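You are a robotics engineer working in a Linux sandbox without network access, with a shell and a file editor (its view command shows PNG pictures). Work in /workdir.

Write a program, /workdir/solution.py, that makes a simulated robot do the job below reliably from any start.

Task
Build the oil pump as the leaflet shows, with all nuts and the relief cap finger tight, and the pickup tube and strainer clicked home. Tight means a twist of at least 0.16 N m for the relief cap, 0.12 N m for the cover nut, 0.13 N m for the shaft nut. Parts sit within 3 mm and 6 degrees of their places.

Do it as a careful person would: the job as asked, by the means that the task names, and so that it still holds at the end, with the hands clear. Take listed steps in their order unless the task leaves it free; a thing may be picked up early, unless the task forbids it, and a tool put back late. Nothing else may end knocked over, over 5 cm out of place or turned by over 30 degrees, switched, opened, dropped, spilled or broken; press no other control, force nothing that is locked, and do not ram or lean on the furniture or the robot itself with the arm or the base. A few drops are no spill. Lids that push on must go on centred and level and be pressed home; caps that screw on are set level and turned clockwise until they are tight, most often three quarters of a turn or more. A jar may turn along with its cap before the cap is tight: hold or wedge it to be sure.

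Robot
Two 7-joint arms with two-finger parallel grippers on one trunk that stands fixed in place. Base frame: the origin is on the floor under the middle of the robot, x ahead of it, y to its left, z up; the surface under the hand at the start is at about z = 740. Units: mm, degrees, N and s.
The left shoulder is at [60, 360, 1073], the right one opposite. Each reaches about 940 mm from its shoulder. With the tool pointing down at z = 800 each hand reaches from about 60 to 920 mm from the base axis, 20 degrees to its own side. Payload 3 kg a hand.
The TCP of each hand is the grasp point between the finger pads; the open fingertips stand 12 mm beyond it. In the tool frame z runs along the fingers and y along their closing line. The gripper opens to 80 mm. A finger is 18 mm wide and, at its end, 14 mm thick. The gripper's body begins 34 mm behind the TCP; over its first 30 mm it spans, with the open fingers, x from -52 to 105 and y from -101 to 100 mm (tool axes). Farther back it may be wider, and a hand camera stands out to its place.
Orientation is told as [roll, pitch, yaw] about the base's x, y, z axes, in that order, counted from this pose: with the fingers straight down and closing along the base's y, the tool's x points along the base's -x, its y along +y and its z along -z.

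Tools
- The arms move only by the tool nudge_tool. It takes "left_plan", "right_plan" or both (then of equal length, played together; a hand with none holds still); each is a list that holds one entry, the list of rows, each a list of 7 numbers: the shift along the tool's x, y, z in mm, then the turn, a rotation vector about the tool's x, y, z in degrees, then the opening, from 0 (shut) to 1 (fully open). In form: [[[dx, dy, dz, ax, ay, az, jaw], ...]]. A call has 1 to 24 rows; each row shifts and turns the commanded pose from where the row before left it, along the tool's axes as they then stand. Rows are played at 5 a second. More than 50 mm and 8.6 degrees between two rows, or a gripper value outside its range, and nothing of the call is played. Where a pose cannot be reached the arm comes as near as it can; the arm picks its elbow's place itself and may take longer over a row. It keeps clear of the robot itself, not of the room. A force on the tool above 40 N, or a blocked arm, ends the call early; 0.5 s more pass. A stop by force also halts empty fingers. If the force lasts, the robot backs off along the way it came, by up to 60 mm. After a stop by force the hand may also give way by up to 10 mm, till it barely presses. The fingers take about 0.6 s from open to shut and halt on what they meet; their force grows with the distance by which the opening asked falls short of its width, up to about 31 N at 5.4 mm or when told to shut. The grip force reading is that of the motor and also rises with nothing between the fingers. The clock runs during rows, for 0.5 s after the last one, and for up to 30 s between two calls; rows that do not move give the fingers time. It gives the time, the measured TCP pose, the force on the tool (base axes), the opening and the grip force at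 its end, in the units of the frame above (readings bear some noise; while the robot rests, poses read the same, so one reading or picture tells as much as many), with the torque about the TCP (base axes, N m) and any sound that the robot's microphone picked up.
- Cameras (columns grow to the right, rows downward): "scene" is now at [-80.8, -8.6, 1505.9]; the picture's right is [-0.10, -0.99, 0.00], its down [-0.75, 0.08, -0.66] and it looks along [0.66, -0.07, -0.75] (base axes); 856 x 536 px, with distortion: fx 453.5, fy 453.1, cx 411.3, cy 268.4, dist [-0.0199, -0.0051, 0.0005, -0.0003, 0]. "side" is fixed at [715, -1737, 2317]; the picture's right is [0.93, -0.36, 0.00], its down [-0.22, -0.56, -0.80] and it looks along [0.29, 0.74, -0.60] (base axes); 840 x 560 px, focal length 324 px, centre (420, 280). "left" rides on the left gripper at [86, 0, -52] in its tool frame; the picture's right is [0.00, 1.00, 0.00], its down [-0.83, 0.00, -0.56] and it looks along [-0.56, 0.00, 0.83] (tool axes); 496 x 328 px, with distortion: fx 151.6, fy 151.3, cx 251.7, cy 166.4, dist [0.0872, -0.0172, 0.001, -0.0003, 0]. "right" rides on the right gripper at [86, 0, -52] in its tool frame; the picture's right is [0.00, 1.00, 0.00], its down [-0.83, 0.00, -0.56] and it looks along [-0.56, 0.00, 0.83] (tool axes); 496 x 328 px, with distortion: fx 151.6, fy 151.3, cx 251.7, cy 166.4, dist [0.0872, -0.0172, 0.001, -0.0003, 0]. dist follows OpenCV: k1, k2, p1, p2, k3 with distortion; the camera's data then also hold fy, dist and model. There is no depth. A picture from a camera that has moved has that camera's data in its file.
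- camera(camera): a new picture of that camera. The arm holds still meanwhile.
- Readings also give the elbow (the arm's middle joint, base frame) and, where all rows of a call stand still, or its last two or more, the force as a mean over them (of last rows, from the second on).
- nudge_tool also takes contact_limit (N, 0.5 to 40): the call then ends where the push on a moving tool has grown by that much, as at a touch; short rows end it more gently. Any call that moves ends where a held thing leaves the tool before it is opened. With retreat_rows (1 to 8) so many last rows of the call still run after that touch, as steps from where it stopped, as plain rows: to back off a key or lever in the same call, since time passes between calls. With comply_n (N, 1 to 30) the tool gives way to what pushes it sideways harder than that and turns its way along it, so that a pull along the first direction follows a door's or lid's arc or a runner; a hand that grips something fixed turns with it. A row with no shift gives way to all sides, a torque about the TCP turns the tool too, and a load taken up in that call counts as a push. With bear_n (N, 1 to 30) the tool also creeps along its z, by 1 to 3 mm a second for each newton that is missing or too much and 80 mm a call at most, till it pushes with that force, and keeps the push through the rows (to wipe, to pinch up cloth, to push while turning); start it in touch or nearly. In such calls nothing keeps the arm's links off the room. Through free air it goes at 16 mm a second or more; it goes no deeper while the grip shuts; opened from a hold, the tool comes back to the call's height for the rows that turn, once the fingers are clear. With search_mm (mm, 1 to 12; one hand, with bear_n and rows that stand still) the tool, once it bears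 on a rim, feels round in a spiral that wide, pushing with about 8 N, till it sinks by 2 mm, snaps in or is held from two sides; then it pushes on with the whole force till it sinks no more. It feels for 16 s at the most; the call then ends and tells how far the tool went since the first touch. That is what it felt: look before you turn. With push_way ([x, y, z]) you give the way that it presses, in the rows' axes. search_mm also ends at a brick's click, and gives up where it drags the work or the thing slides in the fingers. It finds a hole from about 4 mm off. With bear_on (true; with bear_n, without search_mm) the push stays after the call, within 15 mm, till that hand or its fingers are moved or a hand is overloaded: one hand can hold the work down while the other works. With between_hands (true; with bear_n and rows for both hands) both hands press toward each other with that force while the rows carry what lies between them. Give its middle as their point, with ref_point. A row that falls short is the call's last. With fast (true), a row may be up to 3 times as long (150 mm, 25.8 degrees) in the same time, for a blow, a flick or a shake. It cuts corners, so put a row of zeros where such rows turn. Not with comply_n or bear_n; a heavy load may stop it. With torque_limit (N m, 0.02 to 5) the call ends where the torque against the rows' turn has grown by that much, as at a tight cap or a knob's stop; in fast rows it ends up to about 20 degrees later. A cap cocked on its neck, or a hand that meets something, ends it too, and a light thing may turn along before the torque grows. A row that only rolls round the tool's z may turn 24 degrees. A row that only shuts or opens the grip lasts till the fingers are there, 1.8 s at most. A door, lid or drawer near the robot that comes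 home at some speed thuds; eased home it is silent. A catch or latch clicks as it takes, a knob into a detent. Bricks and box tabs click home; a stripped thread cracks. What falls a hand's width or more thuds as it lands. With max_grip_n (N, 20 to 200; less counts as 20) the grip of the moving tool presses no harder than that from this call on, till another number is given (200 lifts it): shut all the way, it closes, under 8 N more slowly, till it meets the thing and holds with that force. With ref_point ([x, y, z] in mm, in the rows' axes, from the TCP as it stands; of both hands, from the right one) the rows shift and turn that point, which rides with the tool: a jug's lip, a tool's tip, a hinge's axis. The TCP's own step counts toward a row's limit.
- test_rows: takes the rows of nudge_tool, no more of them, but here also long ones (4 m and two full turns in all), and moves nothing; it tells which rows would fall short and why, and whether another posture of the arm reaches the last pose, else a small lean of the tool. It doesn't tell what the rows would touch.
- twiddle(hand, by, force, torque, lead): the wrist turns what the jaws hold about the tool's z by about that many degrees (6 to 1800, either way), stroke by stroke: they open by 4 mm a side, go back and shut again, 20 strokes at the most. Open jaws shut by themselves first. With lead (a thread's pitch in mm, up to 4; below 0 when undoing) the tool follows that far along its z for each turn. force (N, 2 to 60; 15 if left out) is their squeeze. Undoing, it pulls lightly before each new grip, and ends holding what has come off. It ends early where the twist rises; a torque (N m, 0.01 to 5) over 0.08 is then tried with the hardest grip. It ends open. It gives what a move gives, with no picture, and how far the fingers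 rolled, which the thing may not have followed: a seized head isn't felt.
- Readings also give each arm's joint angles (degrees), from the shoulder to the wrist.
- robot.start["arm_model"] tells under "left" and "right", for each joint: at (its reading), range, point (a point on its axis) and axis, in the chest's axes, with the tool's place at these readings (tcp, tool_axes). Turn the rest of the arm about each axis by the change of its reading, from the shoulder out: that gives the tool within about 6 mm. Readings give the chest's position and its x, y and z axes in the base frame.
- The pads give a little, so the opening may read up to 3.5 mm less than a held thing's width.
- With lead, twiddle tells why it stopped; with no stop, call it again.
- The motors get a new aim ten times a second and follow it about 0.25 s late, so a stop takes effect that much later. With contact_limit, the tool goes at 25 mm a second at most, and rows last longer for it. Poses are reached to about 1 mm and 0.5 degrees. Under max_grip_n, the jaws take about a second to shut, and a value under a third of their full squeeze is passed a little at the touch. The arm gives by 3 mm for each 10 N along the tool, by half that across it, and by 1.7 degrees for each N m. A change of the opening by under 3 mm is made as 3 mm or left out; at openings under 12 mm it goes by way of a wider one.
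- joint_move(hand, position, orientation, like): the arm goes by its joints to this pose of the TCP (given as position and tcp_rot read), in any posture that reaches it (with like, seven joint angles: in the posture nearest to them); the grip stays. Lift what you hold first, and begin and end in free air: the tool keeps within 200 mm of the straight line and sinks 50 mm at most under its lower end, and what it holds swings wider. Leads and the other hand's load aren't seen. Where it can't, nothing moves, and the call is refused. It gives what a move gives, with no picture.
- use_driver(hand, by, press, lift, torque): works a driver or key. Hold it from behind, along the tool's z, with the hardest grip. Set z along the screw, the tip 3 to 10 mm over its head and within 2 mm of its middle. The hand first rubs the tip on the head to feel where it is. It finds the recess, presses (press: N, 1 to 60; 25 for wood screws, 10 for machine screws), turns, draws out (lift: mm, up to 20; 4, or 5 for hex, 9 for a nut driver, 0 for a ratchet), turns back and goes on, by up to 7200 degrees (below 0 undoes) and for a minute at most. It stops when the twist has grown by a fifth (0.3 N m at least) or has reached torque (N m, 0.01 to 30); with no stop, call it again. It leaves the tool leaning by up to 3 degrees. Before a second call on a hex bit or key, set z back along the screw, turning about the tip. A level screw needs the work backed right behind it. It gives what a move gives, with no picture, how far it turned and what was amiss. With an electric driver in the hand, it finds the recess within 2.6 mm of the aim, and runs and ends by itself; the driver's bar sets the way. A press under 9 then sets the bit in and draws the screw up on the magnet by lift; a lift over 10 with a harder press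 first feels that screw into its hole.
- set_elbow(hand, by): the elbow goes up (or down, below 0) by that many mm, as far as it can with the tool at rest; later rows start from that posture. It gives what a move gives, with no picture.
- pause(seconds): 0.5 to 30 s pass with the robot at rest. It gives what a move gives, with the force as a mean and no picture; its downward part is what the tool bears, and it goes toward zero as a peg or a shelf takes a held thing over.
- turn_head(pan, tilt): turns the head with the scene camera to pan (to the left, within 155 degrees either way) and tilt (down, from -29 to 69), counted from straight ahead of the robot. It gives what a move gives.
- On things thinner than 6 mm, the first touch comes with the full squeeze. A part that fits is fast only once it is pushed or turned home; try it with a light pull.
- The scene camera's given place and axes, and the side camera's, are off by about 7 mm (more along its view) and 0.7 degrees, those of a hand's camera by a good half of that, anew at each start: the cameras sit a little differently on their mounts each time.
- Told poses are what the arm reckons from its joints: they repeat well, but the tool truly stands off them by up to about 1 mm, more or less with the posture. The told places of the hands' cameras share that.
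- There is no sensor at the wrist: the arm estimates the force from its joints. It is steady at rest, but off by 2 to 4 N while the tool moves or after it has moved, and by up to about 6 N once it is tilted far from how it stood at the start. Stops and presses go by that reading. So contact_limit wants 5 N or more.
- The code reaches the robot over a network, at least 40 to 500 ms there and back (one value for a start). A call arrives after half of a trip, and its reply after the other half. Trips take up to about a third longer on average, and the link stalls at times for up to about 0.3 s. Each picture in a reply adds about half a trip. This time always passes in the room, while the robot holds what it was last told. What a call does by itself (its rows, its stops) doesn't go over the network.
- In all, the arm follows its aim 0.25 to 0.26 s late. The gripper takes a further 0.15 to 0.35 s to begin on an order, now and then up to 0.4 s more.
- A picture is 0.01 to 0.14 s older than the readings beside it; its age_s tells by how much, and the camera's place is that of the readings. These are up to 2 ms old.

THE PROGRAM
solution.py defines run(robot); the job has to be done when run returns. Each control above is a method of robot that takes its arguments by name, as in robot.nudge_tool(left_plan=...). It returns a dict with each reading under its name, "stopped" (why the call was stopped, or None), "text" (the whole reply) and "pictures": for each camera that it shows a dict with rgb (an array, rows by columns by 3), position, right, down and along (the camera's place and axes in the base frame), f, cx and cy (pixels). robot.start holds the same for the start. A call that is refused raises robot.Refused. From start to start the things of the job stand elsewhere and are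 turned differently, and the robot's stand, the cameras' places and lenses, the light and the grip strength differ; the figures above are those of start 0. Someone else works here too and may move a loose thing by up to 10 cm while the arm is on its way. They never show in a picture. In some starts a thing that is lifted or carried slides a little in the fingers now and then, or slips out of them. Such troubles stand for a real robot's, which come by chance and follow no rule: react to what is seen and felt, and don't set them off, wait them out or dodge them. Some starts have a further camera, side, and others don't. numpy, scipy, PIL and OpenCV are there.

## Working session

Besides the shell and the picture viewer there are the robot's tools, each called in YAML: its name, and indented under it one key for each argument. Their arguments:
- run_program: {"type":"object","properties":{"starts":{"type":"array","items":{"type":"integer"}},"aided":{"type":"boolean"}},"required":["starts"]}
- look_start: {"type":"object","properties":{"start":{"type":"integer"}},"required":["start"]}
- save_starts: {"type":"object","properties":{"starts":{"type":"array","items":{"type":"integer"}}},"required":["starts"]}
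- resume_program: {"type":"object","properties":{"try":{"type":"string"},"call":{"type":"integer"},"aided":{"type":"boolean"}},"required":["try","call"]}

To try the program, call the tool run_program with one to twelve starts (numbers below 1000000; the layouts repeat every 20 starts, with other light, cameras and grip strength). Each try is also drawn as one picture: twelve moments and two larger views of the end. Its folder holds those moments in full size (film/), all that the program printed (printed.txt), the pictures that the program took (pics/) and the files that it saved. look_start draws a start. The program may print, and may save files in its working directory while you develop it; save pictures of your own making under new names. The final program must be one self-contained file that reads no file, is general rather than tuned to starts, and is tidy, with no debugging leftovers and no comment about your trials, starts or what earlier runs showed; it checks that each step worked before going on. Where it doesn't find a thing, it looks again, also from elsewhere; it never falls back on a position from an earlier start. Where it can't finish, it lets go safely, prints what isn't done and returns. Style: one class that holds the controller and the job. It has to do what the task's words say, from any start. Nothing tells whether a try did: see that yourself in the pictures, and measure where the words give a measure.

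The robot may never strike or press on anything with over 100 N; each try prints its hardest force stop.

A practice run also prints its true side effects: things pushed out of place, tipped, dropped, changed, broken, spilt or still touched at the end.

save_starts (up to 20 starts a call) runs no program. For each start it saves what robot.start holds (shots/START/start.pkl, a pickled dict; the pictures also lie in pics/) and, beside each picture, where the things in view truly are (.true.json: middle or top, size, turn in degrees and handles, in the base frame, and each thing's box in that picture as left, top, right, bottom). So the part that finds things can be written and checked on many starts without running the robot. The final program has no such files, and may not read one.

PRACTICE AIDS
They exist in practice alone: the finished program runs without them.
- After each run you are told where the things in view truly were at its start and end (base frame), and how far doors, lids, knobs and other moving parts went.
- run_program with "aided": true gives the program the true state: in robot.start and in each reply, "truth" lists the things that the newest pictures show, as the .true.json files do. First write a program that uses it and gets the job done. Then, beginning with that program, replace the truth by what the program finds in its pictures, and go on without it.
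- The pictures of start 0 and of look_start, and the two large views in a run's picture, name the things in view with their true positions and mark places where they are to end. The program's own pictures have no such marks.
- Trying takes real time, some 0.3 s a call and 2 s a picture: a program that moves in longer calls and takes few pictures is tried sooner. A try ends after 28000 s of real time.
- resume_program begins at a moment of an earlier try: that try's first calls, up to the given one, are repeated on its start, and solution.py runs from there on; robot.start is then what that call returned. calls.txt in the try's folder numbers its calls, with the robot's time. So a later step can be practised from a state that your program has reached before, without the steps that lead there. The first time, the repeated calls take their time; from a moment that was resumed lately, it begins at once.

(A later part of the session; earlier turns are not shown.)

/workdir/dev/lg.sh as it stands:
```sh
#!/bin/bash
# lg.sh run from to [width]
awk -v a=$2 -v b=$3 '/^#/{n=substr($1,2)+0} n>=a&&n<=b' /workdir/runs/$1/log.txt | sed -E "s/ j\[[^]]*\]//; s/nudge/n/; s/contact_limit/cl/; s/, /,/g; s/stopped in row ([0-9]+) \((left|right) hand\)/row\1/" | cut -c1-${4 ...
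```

run_program:
  starts: [312,313,314,315,316,317,318,319,321,327,331,339]
  aided: true

```text
start 312: the program ran to its end; ended at 1588 s after 732 calls; force stops 0; side effects: none; picture: runs/036_start312/film.png
truly, at the start (base frame, mm): oil pump body middle [510.0, -193.0, 772.0], turned -90.0 degrees; dowel middle [471.0, 114.0, 765.0], turned -99.0 degrees; dowel middle [464.0, 65.0, 765.0], turned -99.0 degrees; long-shaft gear middle [410.0, 208.0, 790.0], turned -101.0 degrees; short-shaft gear middle [613.0, -81.0, 773.0], turned -77.0 degrees; relief plunger middle [474.0, 180.0, 753.0], turned -45.0 degrees; relief spring middle [522.0, 210.0, 758.0], turned 150.0 degrees; pump cover middle [667.0, -257.0, 752.0], turned 91.0 degrees; flanged bush middle [378.0, 144.0, 752.0], turned -155.0 degrees; flanged bush middle [636.0, 118.0, 752.0], turned 172.0 degrees; drive gear middle [653.0, -459.0, 750.0], turned -24.0 degrees; relief cap middle [401.0, -280.0, 755.0], turned -11.0 degrees; cover nut middle [416.0, -339.0, 745.0], turned -128.0 degrees; cover nut middle [386.0, -213.0, 745.0], turned -125.0 degrees; cover nut middle [572.0, -419.0, 745.0], turned 133.0 degrees; cover nut middle [572.0, -533.0, 745.0], turned -64.0 degrees
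truly, at the end (base frame, mm): oil pump body middle [509.0, -194.0, 772.0], turned -90.0 degrees; dowel middle [500.0, -225.0, 775.0], turned -62.0 degrees; long-shaft gear middle [509.0, -153.0, 795.0], turned -165.0 degrees; short-shaft gear middle [509.0, -189.0, 778.0], turned -29.0 degrees; pump cover middle [509.0, -171.0, 792.0], turned -90.0 degrees; flanged bush middle [509.0, -189.0, 799.0], turned 171.0 degrees; drive gear middle [509.0, -153.0, 822.0], turned -170.0 degrees; relief cap middle [509.0, -268.0, 796.0], turned 130.0 degrees; cover nut middle [470.0, -228.0, 796.0], turned -175.0 degrees; cover nut middle [470.0, -114.0, 796.0], turned -165.0 degrees; cover nut middle [548.0, -228.0, 796.0], turned 144.0 degrees; cover nut middle [548.0, -114.0, 796.0], turned -55.0 degrees; shaft nut middle [509.0, -153.0, 837.0], turned 125.0 degrees; pickup tube middle [542.0, -186.0, 832.0], turned 107.0 degrees; strainer middle [542.0, -186.0, 870.0], turned -84.0 degrees; tray middle [680.0, 620.0, 757.0], turned -90.0 degrees
survey t119 n19 []
  #210 hover doubt cover
  #214 hover doubt cover
  #232 hover doubt bush
bush: it is no longer where it was seen
  #234 recover right
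  #235 search [378, 143, 752]
   found [('bush', [346, 105, 752], 0, 0.84)]
  #730 proud strainer 1.4
The pump is built.
feels cover bush nut tube
end t1588 cpu69 calls732

start 313: the program ran to its end; ended at 1561 s after 735 calls; force stops 0; side effects: none; picture: runs/036_start313/film.png
truly, at the start (base frame, mm): oil pump body middle [610.0, 7.0, 772.0], turned -90.0 degrees; dowel middle [638.0, 355.0, 765.0], turned -90.0 degrees; dowel middle [638.0, 305.0, 765.0], turned -90.0 degrees; long-shaft gear middle [578.0, 134.0, 790.0], turned 86.0 degrees; short-shaft gear middle [777.0, 296.0, 773.0], turned -74.0 degrees; relief plunger middle [754.0, -23.0, 753.0], turned 47.0 degrees; relief spring middle [739.0, 140.0, 758.0], turned -75.0 degrees; pump cover middle [744.0, -195.0, 752.0], turned 57.0 degrees; flanged bush middle [497.0, 274.0, 752.0], turned -146.0 degrees; flanged bush middle [748.0, 435.0, 752.0], turned 102.0 degrees; drive gear middle [520.0, -178.0, 750.0], turned -94.0 degrees; relief cap middle [494.0, 96.0, 755.0], turned 16.0 degrees; cover nut middle [473.0, -391.0, 745.0], turned -111.0 degrees; cover nut middle [708.0, -38.0, 745.0], turned 109.0 degrees; cover nut middle [476.0, -12.0, 745.0], turned 51.0 degrees; cover nut middle [513.0, -82.0, 745.0], turned 40.0 degrees
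truly, at the end (base frame, mm): oil pump body middle [609.0, 6.0, 772.0], turned -91.0 degrees; dowel middle [600.0, -25.0, 775.0], turned -108.0 degrees; long-shaft gear middle [609.0, 46.0, 795.0], turned 16.0 degrees; short-shaft gear middle [609.0, 11.0, 778.0], turned -36.0 degrees; pump cover middle [609.0, 29.0, 792.0], turned -91.0 degrees; flanged bush middle [609.0, 11.0, 799.0], turned 92.0 degrees; drive gear middle [609.0, 46.0, 822.0], turned -169.0 degrees; relief cap middle [608.0, -68.0, 796.0], turned 130.0 degrees; cover nut middle [648.0, -29.0, 796.0], turned -98.0 degrees; cover nut middle [570.0, -28.0, 796.0], turned -19.0 degrees; cover nut middle [571.0, 86.0, 796.0], turned -19.0 degrees; cover nut middle [649.0, 85.0, 796.0], turned -116.0 degrees; shaft nut middle [609.0, 46.0, 837.0], turned 141.0 degrees; pickup tube middle [642.0, 13.0, 832.0], turned -171.0 degrees; strainer middle [642.0, 13.0, 870.0], turned 4.0 degrees; turbine shaft middle [510.0, -800.0, 836.0], turned -90.0 degrees
survey t107 n19 []
cover: it slipped out of the fingers
  #214 recover right
  #216 search [746, -195, 883]
   found [('cover', [746, -197, 752], 0, 0.8)]
  #230 hover doubt cover
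  #234 hover doubt cover
  #292 SLID cover nut tool [-2.8, 0.6, -0.6] tilt 0
  #732 proud strainer 1.8
The pump is built.
feels cover bush shaft nut!640 shaft nut!642
end t1561 cpu120 calls735

start 314: the program ran to its end; ended at 1522 s after 718 calls; force stops 0; side effects: none; picture: runs/036_start314/film.png
truly, at the start (base frame, mm): oil pump body middle [521.0, -60.0, 772.0], turned -87.0 degrees; dowel middle [585.0, 280.0, 765.0], turned -95.0 degrees; dowel middle [581.0, 230.0, 765.0], turned -95.0 degrees; long-shaft gear middle [663.0, -33.0, 790.0], turned -74.0 degrees; short-shaft gear middle [732.0, -76.0, 773.0], turned -118.0 degrees; relief plunger middle [609.0, -250.0, 753.0], turned 174.0 degrees; relief spring middle [571.0, -192.0, 758.0], turned 177.0 degrees; pump cover middle [711.0, -440.0, 752.0], turned -175.0 degrees; flanged bush middle [469.0, 204.0, 752.0], turned -39.0 degrees; flanged bush middle [777.0, 164.0, 752.0], turned -170.0 degrees; drive gear middle [679.0, -284.0, 750.0], turned 119.0 degrees; relief cap middle [617.0, -171.0, 755.0], turned -99.0 degrees; cover nut middle [499.0, -367.0, 745.0], turned 82.0 degrees; cover nut middle [475.0, -251.0, 745.0], turned 150.0 degrees; cover nut middle [522.0, -412.0, 745.0], turned 65.0 degrees; cover nut middle [413.0, -207.0, 745.0], turned -141.0 degrees
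truly, at the end (base frame, mm): oil pump body middle [519.0, -62.0, 772.0], turned -87.0 degrees; dowel middle [511.0, -94.0, 775.0], turned -90.0 degrees; dowel middle [515.0, 15.0, 775.0], turned -60.0 degrees; long-shaft gear middle [516.0, -21.0, 795.0], turned -141.0 degrees; short-shaft gear middle [518.0, -57.0, 778.0], turned 20.0 degrees; pump cover middle [517.0, -40.0, 792.0], turned -87.0 degrees; flanged bush middle [518.0, -57.0, 799.0], turned 173.0 degrees; drive gear middle [516.0, -22.0, 822.0], turned 34.0 degrees; relief cap middle [522.0, -136.0, 796.0], turned -48.0 degrees; cover nut middle [554.0, 20.0, 796.0], turned 4.0 degrees; cover nut middle [559.0, -94.0, 796.0], turned 143.0 degrees; cover nut middle [481.0, -98.0, 796.0], turned 63.0 degrees; cover nut middle [476.0, 16.0, 796.0], turned -46.0 degrees; shaft nut middle [516.0, -21.0, 837.0], turned 81.0 degrees; pickup tube middle [551.0, -53.0, 832.0], turned -75.0 degrees; strainer middle [551.0, -53.0, 870.0], turned 23.0 degrees
survey t107 n19 []
  #78 set down shaft nut 0.0 
  #171 SLID spring tool [-1.6, 1.5, -0.4] tilt 2
  #664 set down tube 77.1 
  #715 proud strainer 1.7
The pump is built.
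feels nut
end t1522 cpu79 calls718

start 315: the program ran to its end; ended at 1494 s after 716 calls; force stops 0; side effects: none; picture: runs/036_start315/film.png
truly, at the start (base frame, mm): oil pump body middle [537.0, 42.0, 772.0], turned -87.0 degrees; dowel middle [591.0, 371.0, 765.0], turned -89.0 degrees; dowel middle [592.0, 321.0, 765.0], turned -89.0 degrees; long-shaft gear middle [817.0, 348.0, 790.0], turned -75.0 degrees; short-shaft gear middle [719.0, 127.0, 773.0], turned 85.0 degrees; relief plunger middle [714.0, 12.0, 753.0], turned 33.0 degrees; relief spring middle [490.0, 169.0, 758.0], turned 115.0 degrees; pump cover middle [617.0, -192.0, 752.0], turned -43.0 degrees; flanged bush middle [434.0, 325.0, 752.0], turned 97.0 degrees; flanged bush middle [471.0, 256.0, 752.0], turned 101.0 degrees; drive gear middle [397.0, 55.0, 750.0], turned -146.0 degrees; relief cap middle [646.0, 11.0, 755.0], turned 64.0 degrees; cover nut middle [681.0, -41.0, 745.0], turned 180.0 degrees; cover nut middle [397.0, -166.0, 745.0], turned 115.0 degrees; cover nut middle [635.0, -318.0, 745.0], turned 176.0 degrees; cover nut middle [592.0, -340.0, 745.0], turned -133.0 degrees
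truly, at the end (base frame, mm): oil pump body middle [535.0, 39.0, 772.0], turned -89.0 degrees; dowel middle [526.0, 8.0, 775.0], turned -86.0 degrees; long-shaft gear middle [534.0, 80.0, 795.0], turned -143.0 degrees; short-shaft gear middle [534.0, 44.0, 778.0], turned 129.0 degrees; pump cover middle [534.0, 62.0, 792.0], turned -89.0 degrees; flanged bush middle [535.0, 44.0, 799.0], turned 88.0 degrees; drive gear middle [533.0, 80.0, 822.0], turned 33.0 degrees; relief cap middle [536.0, -35.0, 796.0], turned 71.0 degrees; cover nut middle [496.0, 5.0, 796.0], turned -175.0 degrees; cover nut middle [574.0, 6.0, 796.0], turned 85.0 degrees; cover nut middle [494.0, 118.0, 796.0], turned -45.0 degrees; cover nut middle [572.0, 120.0, 796.0], turned -174.0 degrees; shaft nut middle [534.0, 80.0, 837.0], turned 19.0 degrees; pickup tube middle [567.0, 48.0, 832.0], turned -169.0 degrees; strainer middle [567.0, 48.0, 870.0], turned 2.0 degrees; turbine shaft middle [460.0, -800.0, 836.0], turned -90.0 degrees
survey t108 n19 []
  #146 SLID plunger tool [0.1, -1.1, -0.2] tilt 3
  #219 proud cover 1.6
  #714 proud strainer 1.4
The pump is built.
feels plunger bush nut nut strainer
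end t1494 cpu72 calls716

start 316: the program ran to its end; ended at 1798 s after 723 calls; force stops 0; side effects: none; picture: runs/036_start316/film.png
truly, at the start (base frame, mm): oil pump body middle [696.0, -112.0, 772.0], turned 92.0 degrees; dowel middle [643.0, 334.0, 765.0], turned -90.0 degrees; dowel middle [643.0, 284.0, 765.0], turned -90.0 degrees; long-shaft gear middle [711.0, 107.0, 790.0], turned 7.0 degrees; short-shaft gear middle [634.0, 99.0, 773.0], turned -165.0 degrees; relief plunger middle [551.0, 246.0, 753.0], turned -146.0 degrees; relief spring middle [757.0, 35.0, 758.0], turned 71.0 degrees; pump cover middle [697.0, -351.0, 752.0], turned -167.0 degrees; flanged bush middle [808.0, 237.0, 752.0], turned -74.0 degrees; flanged bush middle [484.0, 304.0, 752.0], turned 36.0 degrees; drive gear middle [582.0, -199.0, 750.0], turned -78.0 degrees; relief cap middle [502.0, -60.0, 755.0], turned -68.0 degrees; cover nut middle [461.0, -145.0, 745.0], turned -133.0 degrees; cover nut middle [469.0, 77.0, 745.0], turned -140.0 degrees; cover nut middle [590.0, -83.0, 745.0], turned -148.0 degrees; cover nut middle [487.0, -298.0, 745.0], turned 150.0 degrees
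truly, at the end (base frame, mm): oil pump body middle [695.0, -111.0, 772.0], turned 92.0 degrees; dowel middle [703.0, -79.0, 775.0], turned -87.0 degrees; dowel middle [698.0, -188.0, 775.0], turned -42.0 degrees; long-shaft gear middle [696.0, -151.0, 795.0], turned 20.0 degrees; short-shaft gear middle [696.0, -116.0, 778.0], turned -72.0 degrees; pump cover middle [696.0, -134.0, 792.0], turned 92.0 degrees; flanged bush middle [696.0, -116.0, 799.0], turned -5.0 degrees; flanged bush middle [696.0, -151.0, 799.0], turned 35.0 degrees; drive gear middle [697.0, -151.0, 822.0], turned 25.0 degrees; relief cap middle [692.0, -37.0, 796.0], turned -48.0 degrees; cover nut middle [655.0, -78.0, 796.0], turned -151.0 degrees; cover nut middle [659.0, -192.0, 796.0], turned 128.0 degrees; cover nut middle [733.0, -75.0, 796.0], turned -110.0 degrees; cover nut middle [737.0, -189.0, 796.0], turned -161.0 degrees; shaft nut middle [696.0, -151.0, 837.0], turned -167.0 degrees; pickup tube middle [662.0, -120.0, 832.0], turned -81.0 degrees
survey t142 n19 []
  #78 set down dowel 0.0 
  #91 SLID dowel tool [2.7, -0.2, 9.2] tilt 1
dowel: it slipped out of the fingers
  #92 recover right
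  #93 search [651, -128, 895]
   found [('dowel', [632, -103, 761], 0, 0.67)]
  #107 hover doubt dowel
  #111 hover doubt dowel
  #165 SLID long gear tool [0.9, 1.7, 0.0] tilt 8
  #267 SLID bush tool [2.1, -0.7, -0.3] tilt 1
  #603 SLID drive gear tool [1.8, 1.0, 0.7] tilt 1
  #720 proud strainer 1.6
The pump is built.
feels nut strainer
end t1798 cpu125 calls723

start 317: the program ran to its end; ended at 1730 s after 813 calls; force stops 1, the hardest at 40 N; side effects: none; picture: runs/036_start317/film.png
truly, at the start (base frame, mm): oil pump body middle [510.0, -22.0, 772.0], turned 71.0 degrees; dowel middle [688.0, 305.0, 765.0], turned -90.0 degrees; dowel middle [688.0, 255.0, 765.0], turned -90.0 degrees; long-shaft gear middle [672.0, 6.0, 790.0], turned 137.0 degrees; short-shaft gear middle [855.0, 188.0, 773.0], turned 107.0 degrees; relief plunger middle [484.0, 122.0, 753.0], turned 98.0 degrees; relief spring middle [803.0, -42.0, 758.0], turned -36.0 degrees; pump cover middle [763.0, -374.0, 752.0], turned -7.0 degrees; flanged bush middle [561.0, 168.0, 752.0], turned 46.0 degrees; flanged bush middle [812.0, 369.0, 752.0], turned -175.0 degrees; drive gear middle [678.0, -95.0, 750.0], turned 167.0 degrees; relief cap middle [561.0, 283.0, 755.0], turned -154.0 degrees; cover nut middle [580.0, -283.0, 745.0], turned -44.0 degrees; cover nut middle [598.0, -346.0, 745.0], turned 62.0 degrees; cover nut middle [710.0, -168.0, 745.0], turned 72.0 degrees; cover nut middle [507.0, -492.0, 745.0], turned -110.0 degrees
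truly, at the end (base frame, mm): oil pump body middle [509.0, -21.0, 772.0], turned 71.0 degrees; dowel middle [484.0, -94.0, 775.0], turned -81.0 degrees; pump cover middle [501.0, -43.0, 792.0], turned 72.0 degrees; drive gear middle [495.0, -59.0, 822.0], turned 101.0 degrees; relief cap middle [532.0, 49.0, 796.0], turned -128.0 degrees; cover nut middle [482.0, 24.0, 796.0], turned -71.0 degrees; cover nut middle [556.0, -1.0, 796.0], turned 109.0 degrees; cover nut middle [446.0, -84.0, 796.0], turned -10.0 degrees; cover nut middle [520.0, -109.0, 796.0], turned -61.0 degrees; shaft nut middle [496.0, -59.0, 837.0], turned -5.0 degrees; pickup tube middle [474.0, -18.0, 832.0], turned 110.0 degrees; strainer middle [474.0, -18.0, 870.0], turned 123.0 degrees; turbine shaft middle [560.0, -850.0, 836.0], turned -90.0 degrees; shaft stand middle [560.0, -850.0, 750.0], turned -90.0 degrees
survey t117 n19 []
  #98 SLID dowel tool [-0.3, 0.1, 4.0] tilt 1
short gear: it slipped out of the fingers
  #114 recover left
  #114 search [849, 183, 924]
   found [('short gear', [855, 188, 773], 0, 0.63)]
  #130 SLID short gear tool [-0.2, 0.9, -0.1] tilt 8
  #145 hover doubt long gear
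  #149 hover doubt long gear
  #153 SLID long gear tool [5.9, -0.6, 39.9] tilt 6
long gear: it has turned in the fingers
  #158 recover left
  #159 set down long gear 0.0 
  #214 SLID spring tool [-0.6, 0.0, 0.2] tilt 8
cover nut: it slipped out of the fingers
  #402 recover right
  #403 search [543, -253, 848]
   found [('cover nut', [556, -292, 751], 110, 0.75)]
  #419 SLID cover nut tool [-0.4, 0.2, 3.5] tilt 1
  #572 set down cover nut 32 
  #576 search [510, -230, 750]
   found [('cover nut', [512, -229, 746], 0, 0.92)]
tube: it slipped out of the fingers
  #754 recover right
  #755 search [670, 19, 859]
   found [('tube', [717, 16, 759], 77.1, 0.72)]
  #810 proud strainer 1.6
The pump is built.
feels dowel gear gear gear bush nut nut nut
end t1730 cpu86 calls813

start 318: the program ran to its end; ended at 1780 s after 734 calls; force stops 0; side effects: none; picture: runs/036_start318/film.png
truly, at the start (base frame, mm): oil pump body middle [685.0, -206.0, 772.0], turned -19.0 degrees; dowel middle [634.0, 146.0, 765.0], turned -89.0 degrees; dowel middle [635.0, 96.0, 765.0], turned -89.0 degrees; long-shaft gear middle [785.0, 100.0, 790.0], turned -130.0 degrees; short-shaft gear middle [526.0, 195.0, 773.0], turned 27.0 degrees; relief plunger middle [485.0, -147.0, 753.0], turned 147.0 degrees; relief spring middle [498.0, -57.0, 758.0], turned -179.0 degrees; pump cover middle [725.0, -423.0, 752.0], turned 110.0 degrees; flanged bush middle [795.0, 26.0, 752.0], turned -4.0 degrees; flanged bush middle [849.0, 213.0, 752.0], turned 51.0 degrees; drive gear middle [547.0, -460.0, 750.0], turned 122.0 degrees; relief cap middle [490.0, -221.0, 755.0], turned -155.0 degrees; cover nut middle [627.0, -623.0, 745.0], turned -144.0 degrees; cover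 nut middle [523.0, -644.0, 745.0], turned -162.0 degrees; cover nut middle [455.0, -506.0, 745.0], turned -9.0 degrees; cover nut middle [570.0, -566.0, 745.0], turned -162.0 degrees
truly, at the end (base frame, mm): oil pump body middle [685.0, -207.0, 772.0], turned -19.0 degrees; long-shaft gear middle [646.0, -194.0, 795.0], turned 128.0 degrees; short-shaft gear middle [680.0, -206.0, 778.0], turned 32.0 degrees; pump cover middle [663.0, -200.0, 792.0], turned -19.0 degrees; flanged bush middle [680.0, -205.0, 799.0], turned -143.0 degrees; drive gear middle [646.0, -194.0, 822.0], turned 124.0 degrees; relief cap middle [755.0, -230.0, 796.0], turned -48.0 degrees; cover nut middle [622.0, -144.0, 796.0], turned -174.0 degrees; cover nut middle [705.0, -255.0, 796.0], turned -158.0 degrees; cover nut middle [730.0, -181.0, 796.0], turned 100.0 degrees; cover nut middle [597.0, -218.0, 796.0], turned -148.0 degrees; shaft nut middle [646.0, -194.0, 837.0], turned -131.0 degrees; pickup tube middle [688.0, -173.0, 832.0], turned -136.0 degrees; strainer middle [688.0, -173.0, 870.0], turned -48.0 degrees
  #73 search [784, 97, 790]
   found [('long gear', [784, 97, 790], 0, 0.42)]
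survey t191 n19 [('long gear', 0, 0.42)]
  #89 set down tube 77.1 
  #147 hover doubt long gear
  #151 hover doubt long gear
  #153 set down long gear 0.0 
  #245 set down cover 0 
  #276 SLID bush tool [-0.4, 0.6, 0.1] tilt 8
  #292 set down bush 0.0 
The pump is built.
feels plunger spring cap bush
end t1779 cpu132 calls734

start 319: the program ran to its end; ended at 1836 s after 825 calls; force stops 0; side effects: none; picture: runs/036_start319/film.png
truly, at the start (base frame, mm): oil pump body middle [701.0, -82.0, 772.0], turned 98.0 degrees; dowel middle [681.0, 243.0, 765.0], turned -88.0 degrees; dowel middle [682.0, 193.0, 765.0], turned -88.0 degrees; long-shaft gear middle [553.0, 4.0, 790.0], turned 50.0 degrees; short-shaft gear middle [821.0, 88.0, 773.0], turned -104.0 degrees; relief plunger middle [618.0, 70.0, 753.0], turned -130.0 degrees; relief spring middle [604.0, -78.0, 758.0], turned 169.0 degrees; pump cover middle [800.0, -417.0, 752.0], turned -64.0 degrees; flanged bush middle [843.0, 336.0, 752.0], turned 17.0 degrees; flanged bush middle [597.0, 207.0, 752.0], turned 18.0 degrees; drive gear middle [561.0, -251.0, 750.0], turned 2.0 degrees; relief cap middle [831.0, 234.0, 755.0], turned 68.0 degrees; cover nut middle [560.0, -89.0, 745.0], turned 159.0 degrees; cover nut middle [821.0, -144.0, 745.0], turned 101.0 degrees; cover nut middle [547.0, -516.0, 745.0], turned -129.0 degrees; cover nut middle [665.0, -332.0, 745.0], turned -11.0 degrees
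truly, at the end (base frame, mm): oil pump body middle [700.0, -82.0, 772.0], turned 98.0 degrees; dowel middle [704.0, -50.0, 775.0], turned -94.0 degrees; long-shaft gear middle [706.0, -122.0, 795.0], turned 26.0 degrees; short-shaft gear middle [701.0, -87.0, 778.0], turned -100.0 degrees; pump cover middle [703.0, -105.0, 792.0], turned 98.0 degrees; flanged bush middle [701.0, -87.0, 799.0], turned 45.0 degrees; drive gear middle [706.0, -122.0, 822.0], turned 21.0 degrees; relief cap middle [689.0, -8.0, 796.0], turned 79.0 degrees; cover nut middle [734.0, -42.0, 796.0], turned -103.0 degrees; cover nut middle [656.0, -53.0, 796.0], turned -143.0 degrees; cover nut middle [673.0, -166.0, 796.0], turned -162.0 degrees; cover nut middle [750.0, -155.0, 796.0], turned 89.0 degrees; shaft nut middle [706.0, -122.0, 837.0], turned -47.0 degrees; pickup tube middle [669.0, -95.0, 832.0], turned 5.0 degrees; strainer middle [669.0, -95.0, 870.0], turned 49.0 degrees
survey t114 n19 []
  #77 set down cover nut 0.0 
  #88 set down dowel 0.0 
  #131 hover doubt short gear
  #139 SLID short gear tool [0.5, -0.1, -0.1] tilt 8
  #379 SLID cover nut tool [-1.1, -0.2, -0.0] tilt 3
  #527 set down cover nut 0.0 
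  #536 hover doubt cover nut
  #540 hover doubt cover nut
shaft nut: it slipped out of the fingers
  #637 recover right
  #638 search [672, -259, 806]
   found [('shaft nut', [671, -265, 746], 0, 0.87), ('strainer', [817, -193, 746], 0, 0.82)]
  #701 set down tube 77.1 
  #739 proud tube -5.3
tube: it stands -5 mm off its seat
  #741 recover right
  #742 take again tube
tube: it is not in its place
  #747 recover right
  #748 search [668, -97, 870]
   found [('tube', [535, -44, 759], 77.1, 0.73)]
  #792 proud tube 1.8
  #823 proud strainer 1.5
The pump is built.
feels cover bush nut tube tube tube tube tube tube tube tube
end t1836 cpu140 calls825

start 321: the program ran to its end; ended at 1754 s after 771 calls; force stops 0; side effects: none; picture: runs/036_start321/film.png
truly, at the start (base frame, mm): oil pump body middle [600.0, -132.0, 772.0], turned 2.0 degrees; dowel middle [530.0, 210.0, 765.0], turned -97.0 degrees; dowel middle [524.0, 161.0, 765.0], turned -97.0 degrees; long-shaft gear middle [668.0, 272.0, 790.0], turned -14.0 degrees; short-shaft gear middle [672.0, 62.0, 759.0], turned 82.0 degrees; relief plunger middle [700.0, 145.0, 753.0], turned -111.0 degrees; relief spring middle [497.0, -11.0, 758.0], turned 120.0 degrees; pump cover middle [645.0, -407.0, 752.0], turned -175.0 degrees; flanged bush middle [426.0, 211.0, 752.0], turned 115.0 degrees; flanged bush middle [748.0, -119.0, 752.0], turned 40.0 degrees; drive gear middle [427.0, -111.0, 750.0], turned -23.0 degrees; relief cap middle [427.0, 71.0, 755.0], turned -34.0 degrees; cover nut middle [553.0, -253.0, 745.0], turned -34.0 degrees; cover nut middle [524.0, -333.0, 745.0], turned 11.0 degrees; cover nut middle [411.0, -205.0, 745.0], turned -146.0 degrees; cover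 nut middle [517.0, -380.0, 745.0], turned -75.0 degrees
truly, at the end (base frame, mm): oil pump body middle [600.0, -133.0, 772.0], turned 2.0 degrees; dowel middle [631.0, -141.0, 775.0], turned -94.0 degrees; dowel middle [523.0, -136.0, 775.0], turned -95.0 degrees; long-shaft gear middle [559.0, -135.0, 795.0], turned -79.0 degrees; short-shaft gear middle [595.0, -133.0, 778.0], turned 175.0 degrees; pump cover middle [577.0, -134.0, 792.0], turned 2.0 degrees; flanged bush middle [559.0, -135.0, 799.0], turned 104.0 degrees; flanged bush middle [595.0, -134.0, 799.0], turned 33.0 degrees; drive gear middle [559.0, -135.0, 822.0], turned -79.0 degrees; relief cap middle [674.0, -130.0, 796.0], turned -27.0 degrees; cover nut middle [635.0, -171.0, 796.0], turned 36.0 degrees; cover nut middle [518.0, -97.0, 796.0], turned 37.0 degrees; cover nut middle [632.0, -93.0, 796.0], turned -180.0 degrees; cover nut middle [521.0, -175.0, 796.0], turned -74.0 degrees; shaft nut middle [559.0, -135.0, 838.0], turned -94.0 degrees; pickup tube middle [591.0, -100.0, 832.0], turned -107.0 degrees
survey t125 n19 [('short gear', 113, 0.52)]
  #113 hover doubt short gear
  #119 set down short gear 90 
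  #134 set down short gear 0.0 
plunger: the fingers did not close on it
  #186 recover left
  #187 search [700, 145, 753]
   found [('plunger', [721, 79, 753], 0, 0.81)]
  #768 proud strainer 1.9
The pump is built.
feels plunger spring cap nut
end t1754 cpu123 calls771

start 327: the program ran to its end; ended at 1595 s after 726 calls; force stops 0; side effects: none; picture: runs/036_start327/film.png
truly, at the start (base frame, mm): oil pump body middle [492.0, -110.0, 772.0], turned -90.0 degrees; dowel middle [589.0, 225.0, 765.0], turned -82.0 degrees; dowel middle [596.0, 176.0, 765.0], turned -82.0 degrees; long-shaft gear middle [439.0, 102.0, 790.0], turned -157.0 degrees; short-shaft gear middle [336.0, -38.0, 773.0], turned -5.0 degrees; relief plunger middle [598.0, -224.0, 753.0], turned 159.0 degrees; relief spring middle [600.0, -296.0, 758.0], turned -106.0 degrees; pump cover middle [417.0, -332.0, 752.0], turned -78.0 degrees; flanged bush middle [365.0, 19.0, 752.0], turned 108.0 degrees; flanged bush middle [483.0, 25.0, 752.0], turned 149.0 degrees; drive gear middle [634.0, -114.0, 750.0], turned 161.0 degrees; relief cap middle [377.0, -126.0, 755.0], turned -142.0 degrees; cover nut middle [542.0, -306.0, 745.0], turned -144.0 degrees; cover nut middle [384.0, -190.0, 745.0], turned 83.0 degrees; cover nut middle [530.0, -601.0, 745.0], turned -110.0 degrees; cover nut middle [533.0, -438.0, 745.0], turned 103.0 degrees
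truly, at the end (base frame, mm): oil pump body middle [491.0, -110.0, 772.0], turned -90.0 degrees; dowel middle [491.0, -33.0, 775.0], turned -63.0 degrees; dowel middle [482.0, -141.0, 775.0], turned -22.0 degrees; long-shaft gear middle [491.0, -69.0, 795.0], turned 167.0 degrees; short-shaft gear middle [491.0, -105.0, 778.0], turned 34.0 degrees; pump cover middle [491.0, -87.0, 792.0], turned -90.0 degrees; flanged bush middle [491.0, -105.0, 799.0], turned 99.0 degrees; drive gear middle [491.0, -69.0, 822.0], turned -14.0 degrees; relief cap middle [491.0, -184.0, 796.0], turned -110.0 degrees; cover nut middle [530.0, -144.0, 796.0], turned -157.0 degrees; cover nut middle [452.0, -30.0, 796.0], turned 73.0 degrees; cover nut middle [452.0, -144.0, 796.0], turned -116.0 degrees; cover nut middle [530.0, -30.0, 796.0], turned 63.0 degrees; shaft nut middle [491.0, -69.0, 837.0], turned -178.0 degrees; pickup tube middle [524.0, -102.0, 832.0], turned -89.0 degrees; strainer middle [524.0, -102.0, 870.0], turned -35.0 degrees
survey t125 n19 []
  #675 set down tube 77.1 
  #724 proud strainer 1.2
The pump is built.
feels dowel nut
end t1595 cpu73 calls726

start 331: the program ran to its end; ended at 1735 s after 797 calls; force stops 1, the hardest at 40 N; side effects: none; picture: runs/036_start331/film.png
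truly, at the start (base frame, mm): oil pump body middle [685.0, -114.0, 772.0], turned -78.0 degrees; dowel middle [581.0, 221.0, 765.0], turned -95.0 degrees; dowel middle [576.0, 171.0, 765.0], turned -95.0 degrees; long-shaft gear middle [437.0, 215.0, 790.0], turned -98.0 degrees; short-shaft gear middle [567.0, -114.0, 773.0], turned 112.0 degrees; relief plunger middle [505.0, 228.0, 753.0], turned 97.0 degrees; relief spring middle [768.0, 150.0, 758.0], turned 97.0 degrees; pump cover middle [704.0, -494.0, 752.0], turned 42.0 degrees; flanged bush middle [459.0, -41.0, 752.0], turned 21.0 degrees; flanged bush middle [409.0, -89.0, 752.0], turned 7.0 degrees; drive gear middle [567.0, -309.0, 750.0], turned -160.0 degrees; relief cap middle [438.0, 95.0, 755.0], turned 0.0 degrees; cover nut middle [478.0, -127.0, 745.0], turned 153.0 degrees; cover nut middle [742.0, -286.0, 745.0], turned -120.0 degrees; cover nut middle [687.0, -258.0, 745.0], turned -88.0 degrees; cover nut middle [642.0, -245.0, 745.0], turned -84.0 degrees
truly, at the end (base frame, mm): oil pump body middle [684.0, -114.0, 772.0], turned -78.0 degrees; dowel middle [681.0, -146.0, 775.0], turned -100.0 degrees; long-shaft gear middle [676.0, -74.0, 795.0], turned 150.0 degrees; short-shaft gear middle [683.0, -109.0, 778.0], turned 179.0 degrees; pump cover middle [679.0, -91.0, 792.0], turned -78.0 degrees; flanged bush middle [683.0, -109.0, 799.0], turned 9.0 degrees; drive gear middle [676.0, -74.0, 822.0], turned 157.0 degrees; relief cap middle [699.0, -186.0, 796.0], turned 21.0 degrees; cover nut middle [729.0, -139.0, 796.0], turned 141.0 degrees; cover nut middle [630.0, -43.0, 796.0], turned -29.0 degrees; cover nut middle [706.0, -27.0, 796.0], turned -161.0 degrees; cover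 nut middle [653.0, -155.0, 796.0], turned -100.0 degrees; shaft nut middle [676.0, -74.0, 837.0], turned -107.0 degrees; pickup tube middle [714.0, -99.0, 832.0], turned 150.0 degrees; strainer middle [714.0, -99.0, 870.0], turned -35.0 degrees
  #71 search [891, -504, 773]
   found [('short gear', [570, -118, 773], 0, 0.59)]
survey t158 n19 []
short gear: it is no longer where it was seen
  #116 recover right
  #117 search [570, -118, 773]
   found [('short gear', [528, -46, 759], 113, 0.5)]
  #134 set down short gear 90 
  #147 set down short gear 0.0 
  #211 set down spring 0.0 
  #280 SLID cover tool [-1.1, 0.1, 6.3] tilt 1
  #405 set down cover nut 0.0 
cover nut: it slipped out of the fingers
  #406 recover right
  #407 search [509, -80, 779]
   found [('cover nut', [510, -81, 746], 0, 0.74)]
  #737 set down tube 77.1 
The pump is built.
feels gear plunger cover bush
end t1735 cpu142 calls797

start 339: the program ran to its end; ended at 1959 s after 779 calls; force stops 0; side effects: none; picture: runs/036_start339/film.png
truly, at the start (base frame, mm): oil pump body middle [701.0, -82.0, 772.0], turned 98.0 degrees; dowel middle [681.0, 243.0, 765.0], turned -88.0 degrees; dowel middle [682.0, 193.0, 765.0], turned -88.0 degrees; long-shaft gear middle [553.0, 4.0, 790.0], turned 50.0 degrees; short-shaft gear middle [821.0, 88.0, 773.0], turned -104.0 degrees; relief plunger middle [618.0, 70.0, 753.0], turned -130.0 degrees; relief spring middle [604.0, -78.0, 758.0], turned 169.0 degrees; pump cover middle [800.0, -417.0, 752.0], turned -64.0 degrees; flanged bush middle [843.0, 336.0, 752.0], turned 17.0 degrees; flanged bush middle [597.0, 207.0, 752.0], turned 18.0 degrees; drive gear middle [562.0, -251.0, 750.0], turned 2.0 degrees; relief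 cap middle [831.0, 234.0, 755.0], turned 68.0 degrees; cover nut middle [560.0, -89.0, 745.0], turned 159.0 degrees; cover nut middle [821.0, -144.0, 745.0], turned 101.0 degrees; cover nut middle [547.0, -516.0, 745.0], turned -129.0 degrees; cover nut middle [665.0, -332.0, 745.0], turned -11.0 degrees
truly, at the end (base frame, mm): oil pump body middle [701.0, -81.0, 772.0], turned 98.0 degrees; dowel middle [711.0, -158.0, 775.0], turned -88.0 degrees; dowel middle [705.0, -50.0, 775.0], turned -87.0 degrees; long-shaft gear middle [706.0, -122.0, 795.0], turned 35.0 degrees; short-shaft gear middle [702.0, -86.0, 778.0], turned -110.0 degrees; pump cover middle [703.0, -105.0, 792.0], turned 98.0 degrees; flanged bush middle [701.0, -87.0, 799.0], turned 45.0 degrees; flanged bush middle [706.0, -122.0, 799.0], turned -49.0 degrees; drive gear middle [707.0, -122.0, 822.0], turned 31.0 degrees; relief cap middle [691.0, -8.0, 796.0], turned 78.0 degrees; cover nut middle [735.0, -42.0, 796.0], turned 71.0 degrees; cover nut middle [658.0, -53.0, 796.0], turned -150.0 degrees; cover nut middle [673.0, -166.0, 796.0], turned -170.0 degrees; cover nut middle [750.0, -155.0, 796.0], turned 67.0 degrees; shaft nut middle [706.0, -122.0, 837.0], turned -44.0 degrees; pickup tube middle [669.0, -94.0, 832.0], turned -84.0 degrees
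survey t136 n19 []
  #78 set down cover nut 0.0 
  #89 set down dowel 0.0 
  #134 hover doubt short gear
  #142 SLID short gear tool [-1.3, 1.6, -0.5] tilt 8
bush: it is no longer where it was seen
  #263 recover right
  #264 search [596, 206, 752]
   found [('bush', [605, 262, 752], 0, 0.75)]
  #280 set down bush 0.0 
  #564 set down cover nut 0.0 
  #721 set down tube 77.1 
  #775 proud strainer 1.7
The pump is built.
feels dowel spring cover nut tube
end t1959 cpu154 calls779
```

```bash
cd /workdir && dev/lg.sh 036_start319 703 748 150 | cut -c1-170; echo; dev/lg.sh 036_start319 762 793 150 | cut -c1-150
```

```text
#703 t1559.3 n1 r [505.2,-200.2,793.1] [0.1,-5.1,179.9] F[0.4,-0.1,-0.5] M-0.08 w52.2 g26   
#704 t1560.9 set_e0 r [504.8,-199.4,793.6] [0.1,-5.1,179.9] F[0.5,-0.4,0.4] M0.09 w52.2 g28 {'by': 100}  ['right hand out of reach,approached as far a
#705 t1564.1 n13 r [505.5,-199.6,771.4] [0.1,-5.1,179.8] F[0.7,-1.1,1.2] M0.03 w52.2 g26 {'cl': 7} row13: touch ["stopped in row 13 (right hand): the 
#706 t1565.3 n1 r [505.6,-199.6,771.4] [0.1,-5.1,179.8] F[0.8,-1.2,1.1] M0.03 w68.1 g0   
#707 t1566.7 n4 r [505.3,-199.8,816.4] [0.1,-5.1,179.8] F[0.7,-2.1,1.3] M0.06 w68.1 g0   
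#708 t1570.0 n10 r [689.4,-67.5,858.1] [0.4,0.1,107.8] F[-0.9,-0.2,0.3] M-0.03 w68.1 g0   
#709 camera right body
> body [702.7,-105.3,98.2] [0.6,0.1,-0.2]
#710 t1572.5 n9 r [475.2,-199.1,830.7] [0.0,0.1,-179.8] F[1.4,0.4,0.3] M0.07 w76.2 g0   
#711 camera right nadir_tube
> inspect tube 0.65 [-0.7,2.6,0.0] 
> plan right direct 2.1 [502,-195,770,177,40,0] [669,-97,871,108,-37,0] 0
#712 t1576.0 n6 r [501.6,-196.0,822.9] [-0.2,40.0,176.8] F[0.6,-0.8,0.0] M0.05 w76.2 g0   
#713 camera right hover_tube
#714 t1579.0 n11 r [502.5,-195.3,769.3] [-0.1,39.9,176.9] F[0.9,0.6,2.0] M0.15 w76.2 g0 {'cl': 8}  
#715 t1580.6 n1 r [502.4,-195.4,769.5] [0.0,39.8,176.9] F[0.9,0.5,2.0] M0.14 w51.6 g28   
#716 t1584.5 n16 r [669.7,-96.8,913.8] [0.0,-36.9,108.3] F[0.0,0.0,-1.5] M0.01 w51.6 g27   
#717 camera right held_tube
#718 t1586.4 n6 r [669.0,-97.6,890.5] [0.2,-37.0,108.2] F[0.6,-0.1,0.1] M0.26 w51.6 g27 {'cl': 7}  
#719 t1587.8 n12 r [669.1,-97.2,889.1] [0.2,-36.9,108.2] F[1.3,0.2,0.1] M0.14 w51.6 g27 {'cl': 7} row4: touch ["stopped in row 4 (right hand): the for
> feel
#720 t1605.0 n3 r [669.2,-97.0,888.0] [-0.2,-37.0,108.4] F[-1.4,-2.1,6.9] M0.05 w51.6 g27 {'bear_n': 10,'search_mm': 3.5,'push_way': [0.60042022532588
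#721 t1606.3 n11 r [669.5,-96.6,888.1] [-0.2,-36.9,107.4] F[-0.1,-0.9,0.9] M0.11 w51.6 g27 {'cl': 7} row3: touch ["stopped in row 3 (right hand): the 
> feel
#722 t1623.5 n3 r [670.1,-96.2,887.4] [-0.1,-37.3,107.1] F[-2.0,1.5,7.6] M0.01 w51.6 g27 {'bear_n': 10,'search_mm': 3.5,'push_way': [0.600420225325883
#723 t1624.7 n10 r [669.1,-97.2,887.1] [0.0,-37.2,108.1] F[0.7,-1.1,0.7] M0.09 w51.6 g26 {'cl': 7} row3: touch ["stopped in row 3 (right hand): the fo
> feel
#724 t1641.7 n3 r [668.8,-96.2,881.6] [2.0,-37.6,107.4] F[-4.4,-0.6,9.6] M-0.03 w51.6 g27 {'bear_n': 10,'search_mm': 3.5,'push_way': [0.60459911486237
#725 t1643.0 n7 r [668.8,-95.9,881.6] [2.1,-37.4,107.4] F[-0.9,-0.3,1.8] M0.04 w51.6 g26 {'cl': 7} row4: touch ["stopped in row 4 (right hand): the fo
#726 t1643.8 n1 r [668.7,-96.0,881.6] [2.0,-37.5,107.5] F[-3.4,0.5,6.5] M0.01 w51.6 g27   
#727 t1644.6 n1 r [668.9,-95.5,881.7] [2.1,-37.3,107.4] F[-4.8,-1.7,10.8] M0.07 w51.6 g26   
#728 t1645.4 n1 r [669.0,-95.7,881.7] [2.1,-37.4,107.4] F[-5.3,-0.6,15.1] M0.07 w51.6 g27   
#729 t1646.1 n1 r [669.3,-95.5,881.5] [1.9,-37.3,107.5] F[-5.8,-0.3,18.6] M0.06 w51.6 g27   
#730 t1646.9 n1 r [669.3,-94.9,881.0] [1.6,-37.3,107.7] F[-5.5,0.4,22.1] M0.08 w51.6 g27   
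#731 t1647.7 n1 r [669.4,-93.8,880.6] [1.5,-37.4,107.8] F[-6.0,1.4,25.3] M0.15 w51.6 g27   
#732 t1648.5 n1 r [669.5,-92.7,879.6] [1.4,-37.4,107.8] F[-5.6,2.2,27.3] M0.06 w51.9 g27   
#733 t1649.3 n1 r [669.8,-92.6,878.4] [1.3,-37.4,107.9] F[-4.8,2.2,28.9] M0.0 w51.6 g27   
#734 t1650.0 n1 r [670.7,-92.2,877.8] [1.1,-37.4,108.0] F[-3.8,3.7,32.1] M0.07 w51.9 g27   
#735 t1650.8 n1 r [670.0,-95.8,878.4] [1.5,-37.2,107.8] F[1.0,-1.1,0.9] M-0.08 w51.9 g27   
#736 t1651.8 n1 r [669.8,-95.7,877.4] [1.5,-37.2,107.8] F[0.0,-0.9,0.0] M0.02 w67.8 g0   
#737 t1653.6 n6 r [668.5,-95.3,896.4] [-0.1,-0.1,107.2] F[0.3,-1.2,0.0] M0.1 w67.8 g0   
#738 t1654.8 n1 r [668.4,-95.0,896.8] [-0.6,0.1,107.2] F[0.3,-0.9,0.8] M0.0 w43.8 g0   
#739 t1657.2 n9 r [669.0,-95.2,880.0] [-0.6,0.1,107.2] F[-0.7,-0.6,0.5] M0.2 w43.8 g0 {'cl': 7}  
> proud -5.3
#740 t1658.0 n1 r [669.0,-95.3,880.0] [-0.6,0.1,107.2] F[-0.7,-0.6,0.6] M0.19 w43.8 g0   
#741 t1659.0 n2 r [668.7,-95.1,894.2] [-0.6,0.1,107.2] F[0.4,-0.8,0.5] M-0.07 w43.8 g0   
#742 t1660.7 n6 r [668.1,-94.9,939.5] [-0.6,0.1,107.2] F[1.4,-1.3,-0.6] M-0.06 w43.8 g0   
> FIT tube 16
#743 t1661.7 n2 r [691.2,-66.5,858.4] [-0.3,0.1,108.3] F[0.1,-0.4,0.9] M0.16 w43.8 g0   
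#744 camera right body
> body [702.4,-105.6,98.1] [0.8,0.4,-0.1]
#745 t1663.6 n5 r [669.0,-96.9,902.4] [-0.4,-36.7,108.5] F[-0.2,-0.9,0.5] M0.05 w67.8 g0   
#746 t1666.0 n9 r [668.8,-96.4,869.7] [-0.3,-36.8,108.5] F[1.6,-1.4,0.7] M0.24 w67.8 g0 {'cl': 7}  
#747 t1667.6 n1 r [668.9,-97.4,869.9] [-0.3,-36.8,108.5] F[2.1,-0.7,0.7] M0.2 w0.0 g20   
#748 t1669.4 n6 r [668.7,-97.1,914.5] [-0.3,-36.8,108.4] F[0.5,0.2,-0.2] M-0.02 w0.0 g20   
> FIT tube 16

#762 camera right body
> body [702.9,-105.4,98.1] [0.4,0.2,-0.1]
#763 t1699.0 n6 r [599.4,-28.7,831.0] [0.0,-0.5,12.5] F[-1.7,0.2,-0.4] M0.07 w76.2 g0   
#764 camera right nadir_tube
> inspect tube 0.66 [0.8,0.8,0.0] 
> plan right direct 2.9 [572,-35,771,11,20,0] [665,-96,870,8,-57,0] 0
#765 t1701.3 n5 r [572.7,-35.8,822.2] [0.2,19.7,11.6] F[0.0,-0.3,1.0] M0.1 w76.2 g0   
#766 camera right hover_tube
#767 t1704.2 n11 r [572.3,-34.8,770.1] [0.2,19.6,11.6] F[-0.6,-0.6,0.4] M0.15 w76.2 g0 {'cl': 8}  
#768 t1706.1 n1 r [572.4,-35.5,770.2] [0.1,19.6,11.6] F[-0.2,-1.0,-0.3] M0.12 w52.2 g27   
#769 t1709.1 n11 r [665.3,-95.4,914.6] [-0.1,-57.5,8.1] F[0.7,-1.2,-0.1] M0.27 w52.2 g27   
#770 camera right held_tube
#771 t1710.2 n6 r [665.6,-95.6,910.1] [-0.2,-57.4,8.1] F[0.5,-0.5,0.2] M0.22 w52.2 g27 {'cl': 7}  ['right hand out of reach,approached as far as the a
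#772 t1711.6 n21 r [665.6,-95.3,906.2] [-0.2,-57.4,8.1] F[2.2,-0.4,0.4] M0.09 w52.2 g27 {'cl': 7}  ['right hand out of reach,approached as far as the 
> feel
#773 t1724.2 n3 r [665.4,-95.0,901.8] [-1.1,-57.2,8.9] F[1.3,-0.5,0.3] M0.13 w52.2 g27 {'bear_n': 10,'search_mm': 3.5,'push_way': [0.8424523970071476,
#774 t1725.0 n17 r [665.4,-95.0,901.8] [-1.1,-57.2,8.9] F[1.2,-0.5,0.3] M0.13 w52.2 g27 {'cl': 7}  ['right hand out of reach,approached as far as the 
> feel
#775 t1737.6 n3 r [665.3,-94.1,896.8] [-1.1,-57.2,8.4] F[2.1,-1.2,-0.2] M0.28 w52.2 g26 {'bear_n': 10,'search_mm': 3.5,'push_way': [0.8405666034956842
#776 t1738.4 n15 r [665.3,-94.1,896.7] [-1.1,-57.2,8.4] F[2.2,-1.3,-0.2] M0.29 w52.2 g27 {'cl': 7}  ['right hand out of reach,approached as far as the
> feel
#777 t1750.9 n3 r [665.3,-94.1,892.4] [-1.1,-57.2,8.4] F[1.7,-0.9,0.5] M0.27 w52.2 g27 {'bear_n': 10,'search_mm': 3.5,'push_way': [0.8405666034956842,
#778 t1751.7 n13 r [665.3,-94.1,892.4] [-1.1,-57.2,8.4] F[1.7,-1.0,0.6] M0.28 w52.2 g26 {'cl': 7}  ['right hand out of reach,approached as far as the 
> feel
#779 t1764.3 n3 r [664.8,-93.7,887.4] [-0.9,-56.7,8.2] F[2.9,-0.9,0.4] M0.19 w52.2 g27 {'bear_n': 10,'search_mm': 3.5,'push_way': [0.8405666034956842,
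#780 t1765.1 n10 r [664.8,-93.7,887.4] [-0.9,-56.7,8.2] F[2.9,-1.0,0.3] M0.2 w52.2 g27 {'cl': 7}  ['right hand out of reach,approached as far as the a
> feel
#781 t1777.7 n3 r [664.6,-93.1,882.9] [-2.0,-56.8,8.6] F[3.8,-1.8,4.4] M0.26 w52.2 g27 {'bear_n': 10,'search_mm': 3.5,'push_way': [0.8358073613682703,
#782 t1778.4 n8 r [664.6,-93.1,882.8] [-2.1,-56.8,8.7] F[3.7,-2.1,4.3] M0.35 w52.2 g27 {'cl': 7}  ['right hand out of reach,approached as far as the a
#783 t1779.2 n1 r [664.3,-93.9,879.6] [-2.2,-56.5,8.8] F[4.0,-2.1,0.7] M0.35 w52.2 g27   
#784 t1780.1 n1 r [664.7,-93.1,879.0] [-2.5,-56.6,9.0] F[2.3,-4.7,2.0] M0.36 w52.2 g27   
#785 t1780.8 n1 r [664.9,-93.2,876.7] [-2.6,-56.6,9.0] F[2.6,-3.5,0.5] M0.21 w52.2 g27   
#786 t1781.6 n1 r [664.4,-93.6,876.6] [-2.2,-56.7,8.8] F[3.9,-2.6,0.2] M0.32 w52.2 g27   
#787 t1782.4 n1 r [664.5,-93.4,876.3] [-2.3,-56.7,8.8] F[3.7,-2.8,0.5] M0.32 w52.2 g27   ['right hand out of reach,approached as far as the arm can: r
#788 t1783.2 n1 r [664.5,-93.4,876.3] [-2.3,-56.7,8.8] F[3.7,-2.8,0.6] M0.32 w52.2 g27   
#789 t1784.4 n1 r [664.3,-92.3,876.6] [-2.2,-56.7,8.8] F[3.0,-1.6,0.3] M0.44 w68.1 g0   
#790 t1786.9 n9 r [668.2,-94.5,897.4] [0.1,0.1,8.9] F[-0.6,-0.6,-0.2] M0.09 w68.1 g0   
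#791 t1788.1 n1 r [668.1,-94.4,897.3] [0.1,0.0,8.9] F[-0.7,-0.6,-0.1] M0.09 w44.1 g0   
#792 t1790.4 n9 r [668.3,-94.7,887.1] [0.1,0.1,8.9] F[-0.4,-1.1,1.1] M0.17 w44.1 g0 {'cl': 7} row9: touch ["stopped in row 9 (right hand): the force o
> proud 1.8
#793 t1791.2 n1 r [668.4,-94.6,887.0] [0.1,0.0,8.9] F[-1.0,-1.5,3.9] M0.17 w44.1 g0   
```

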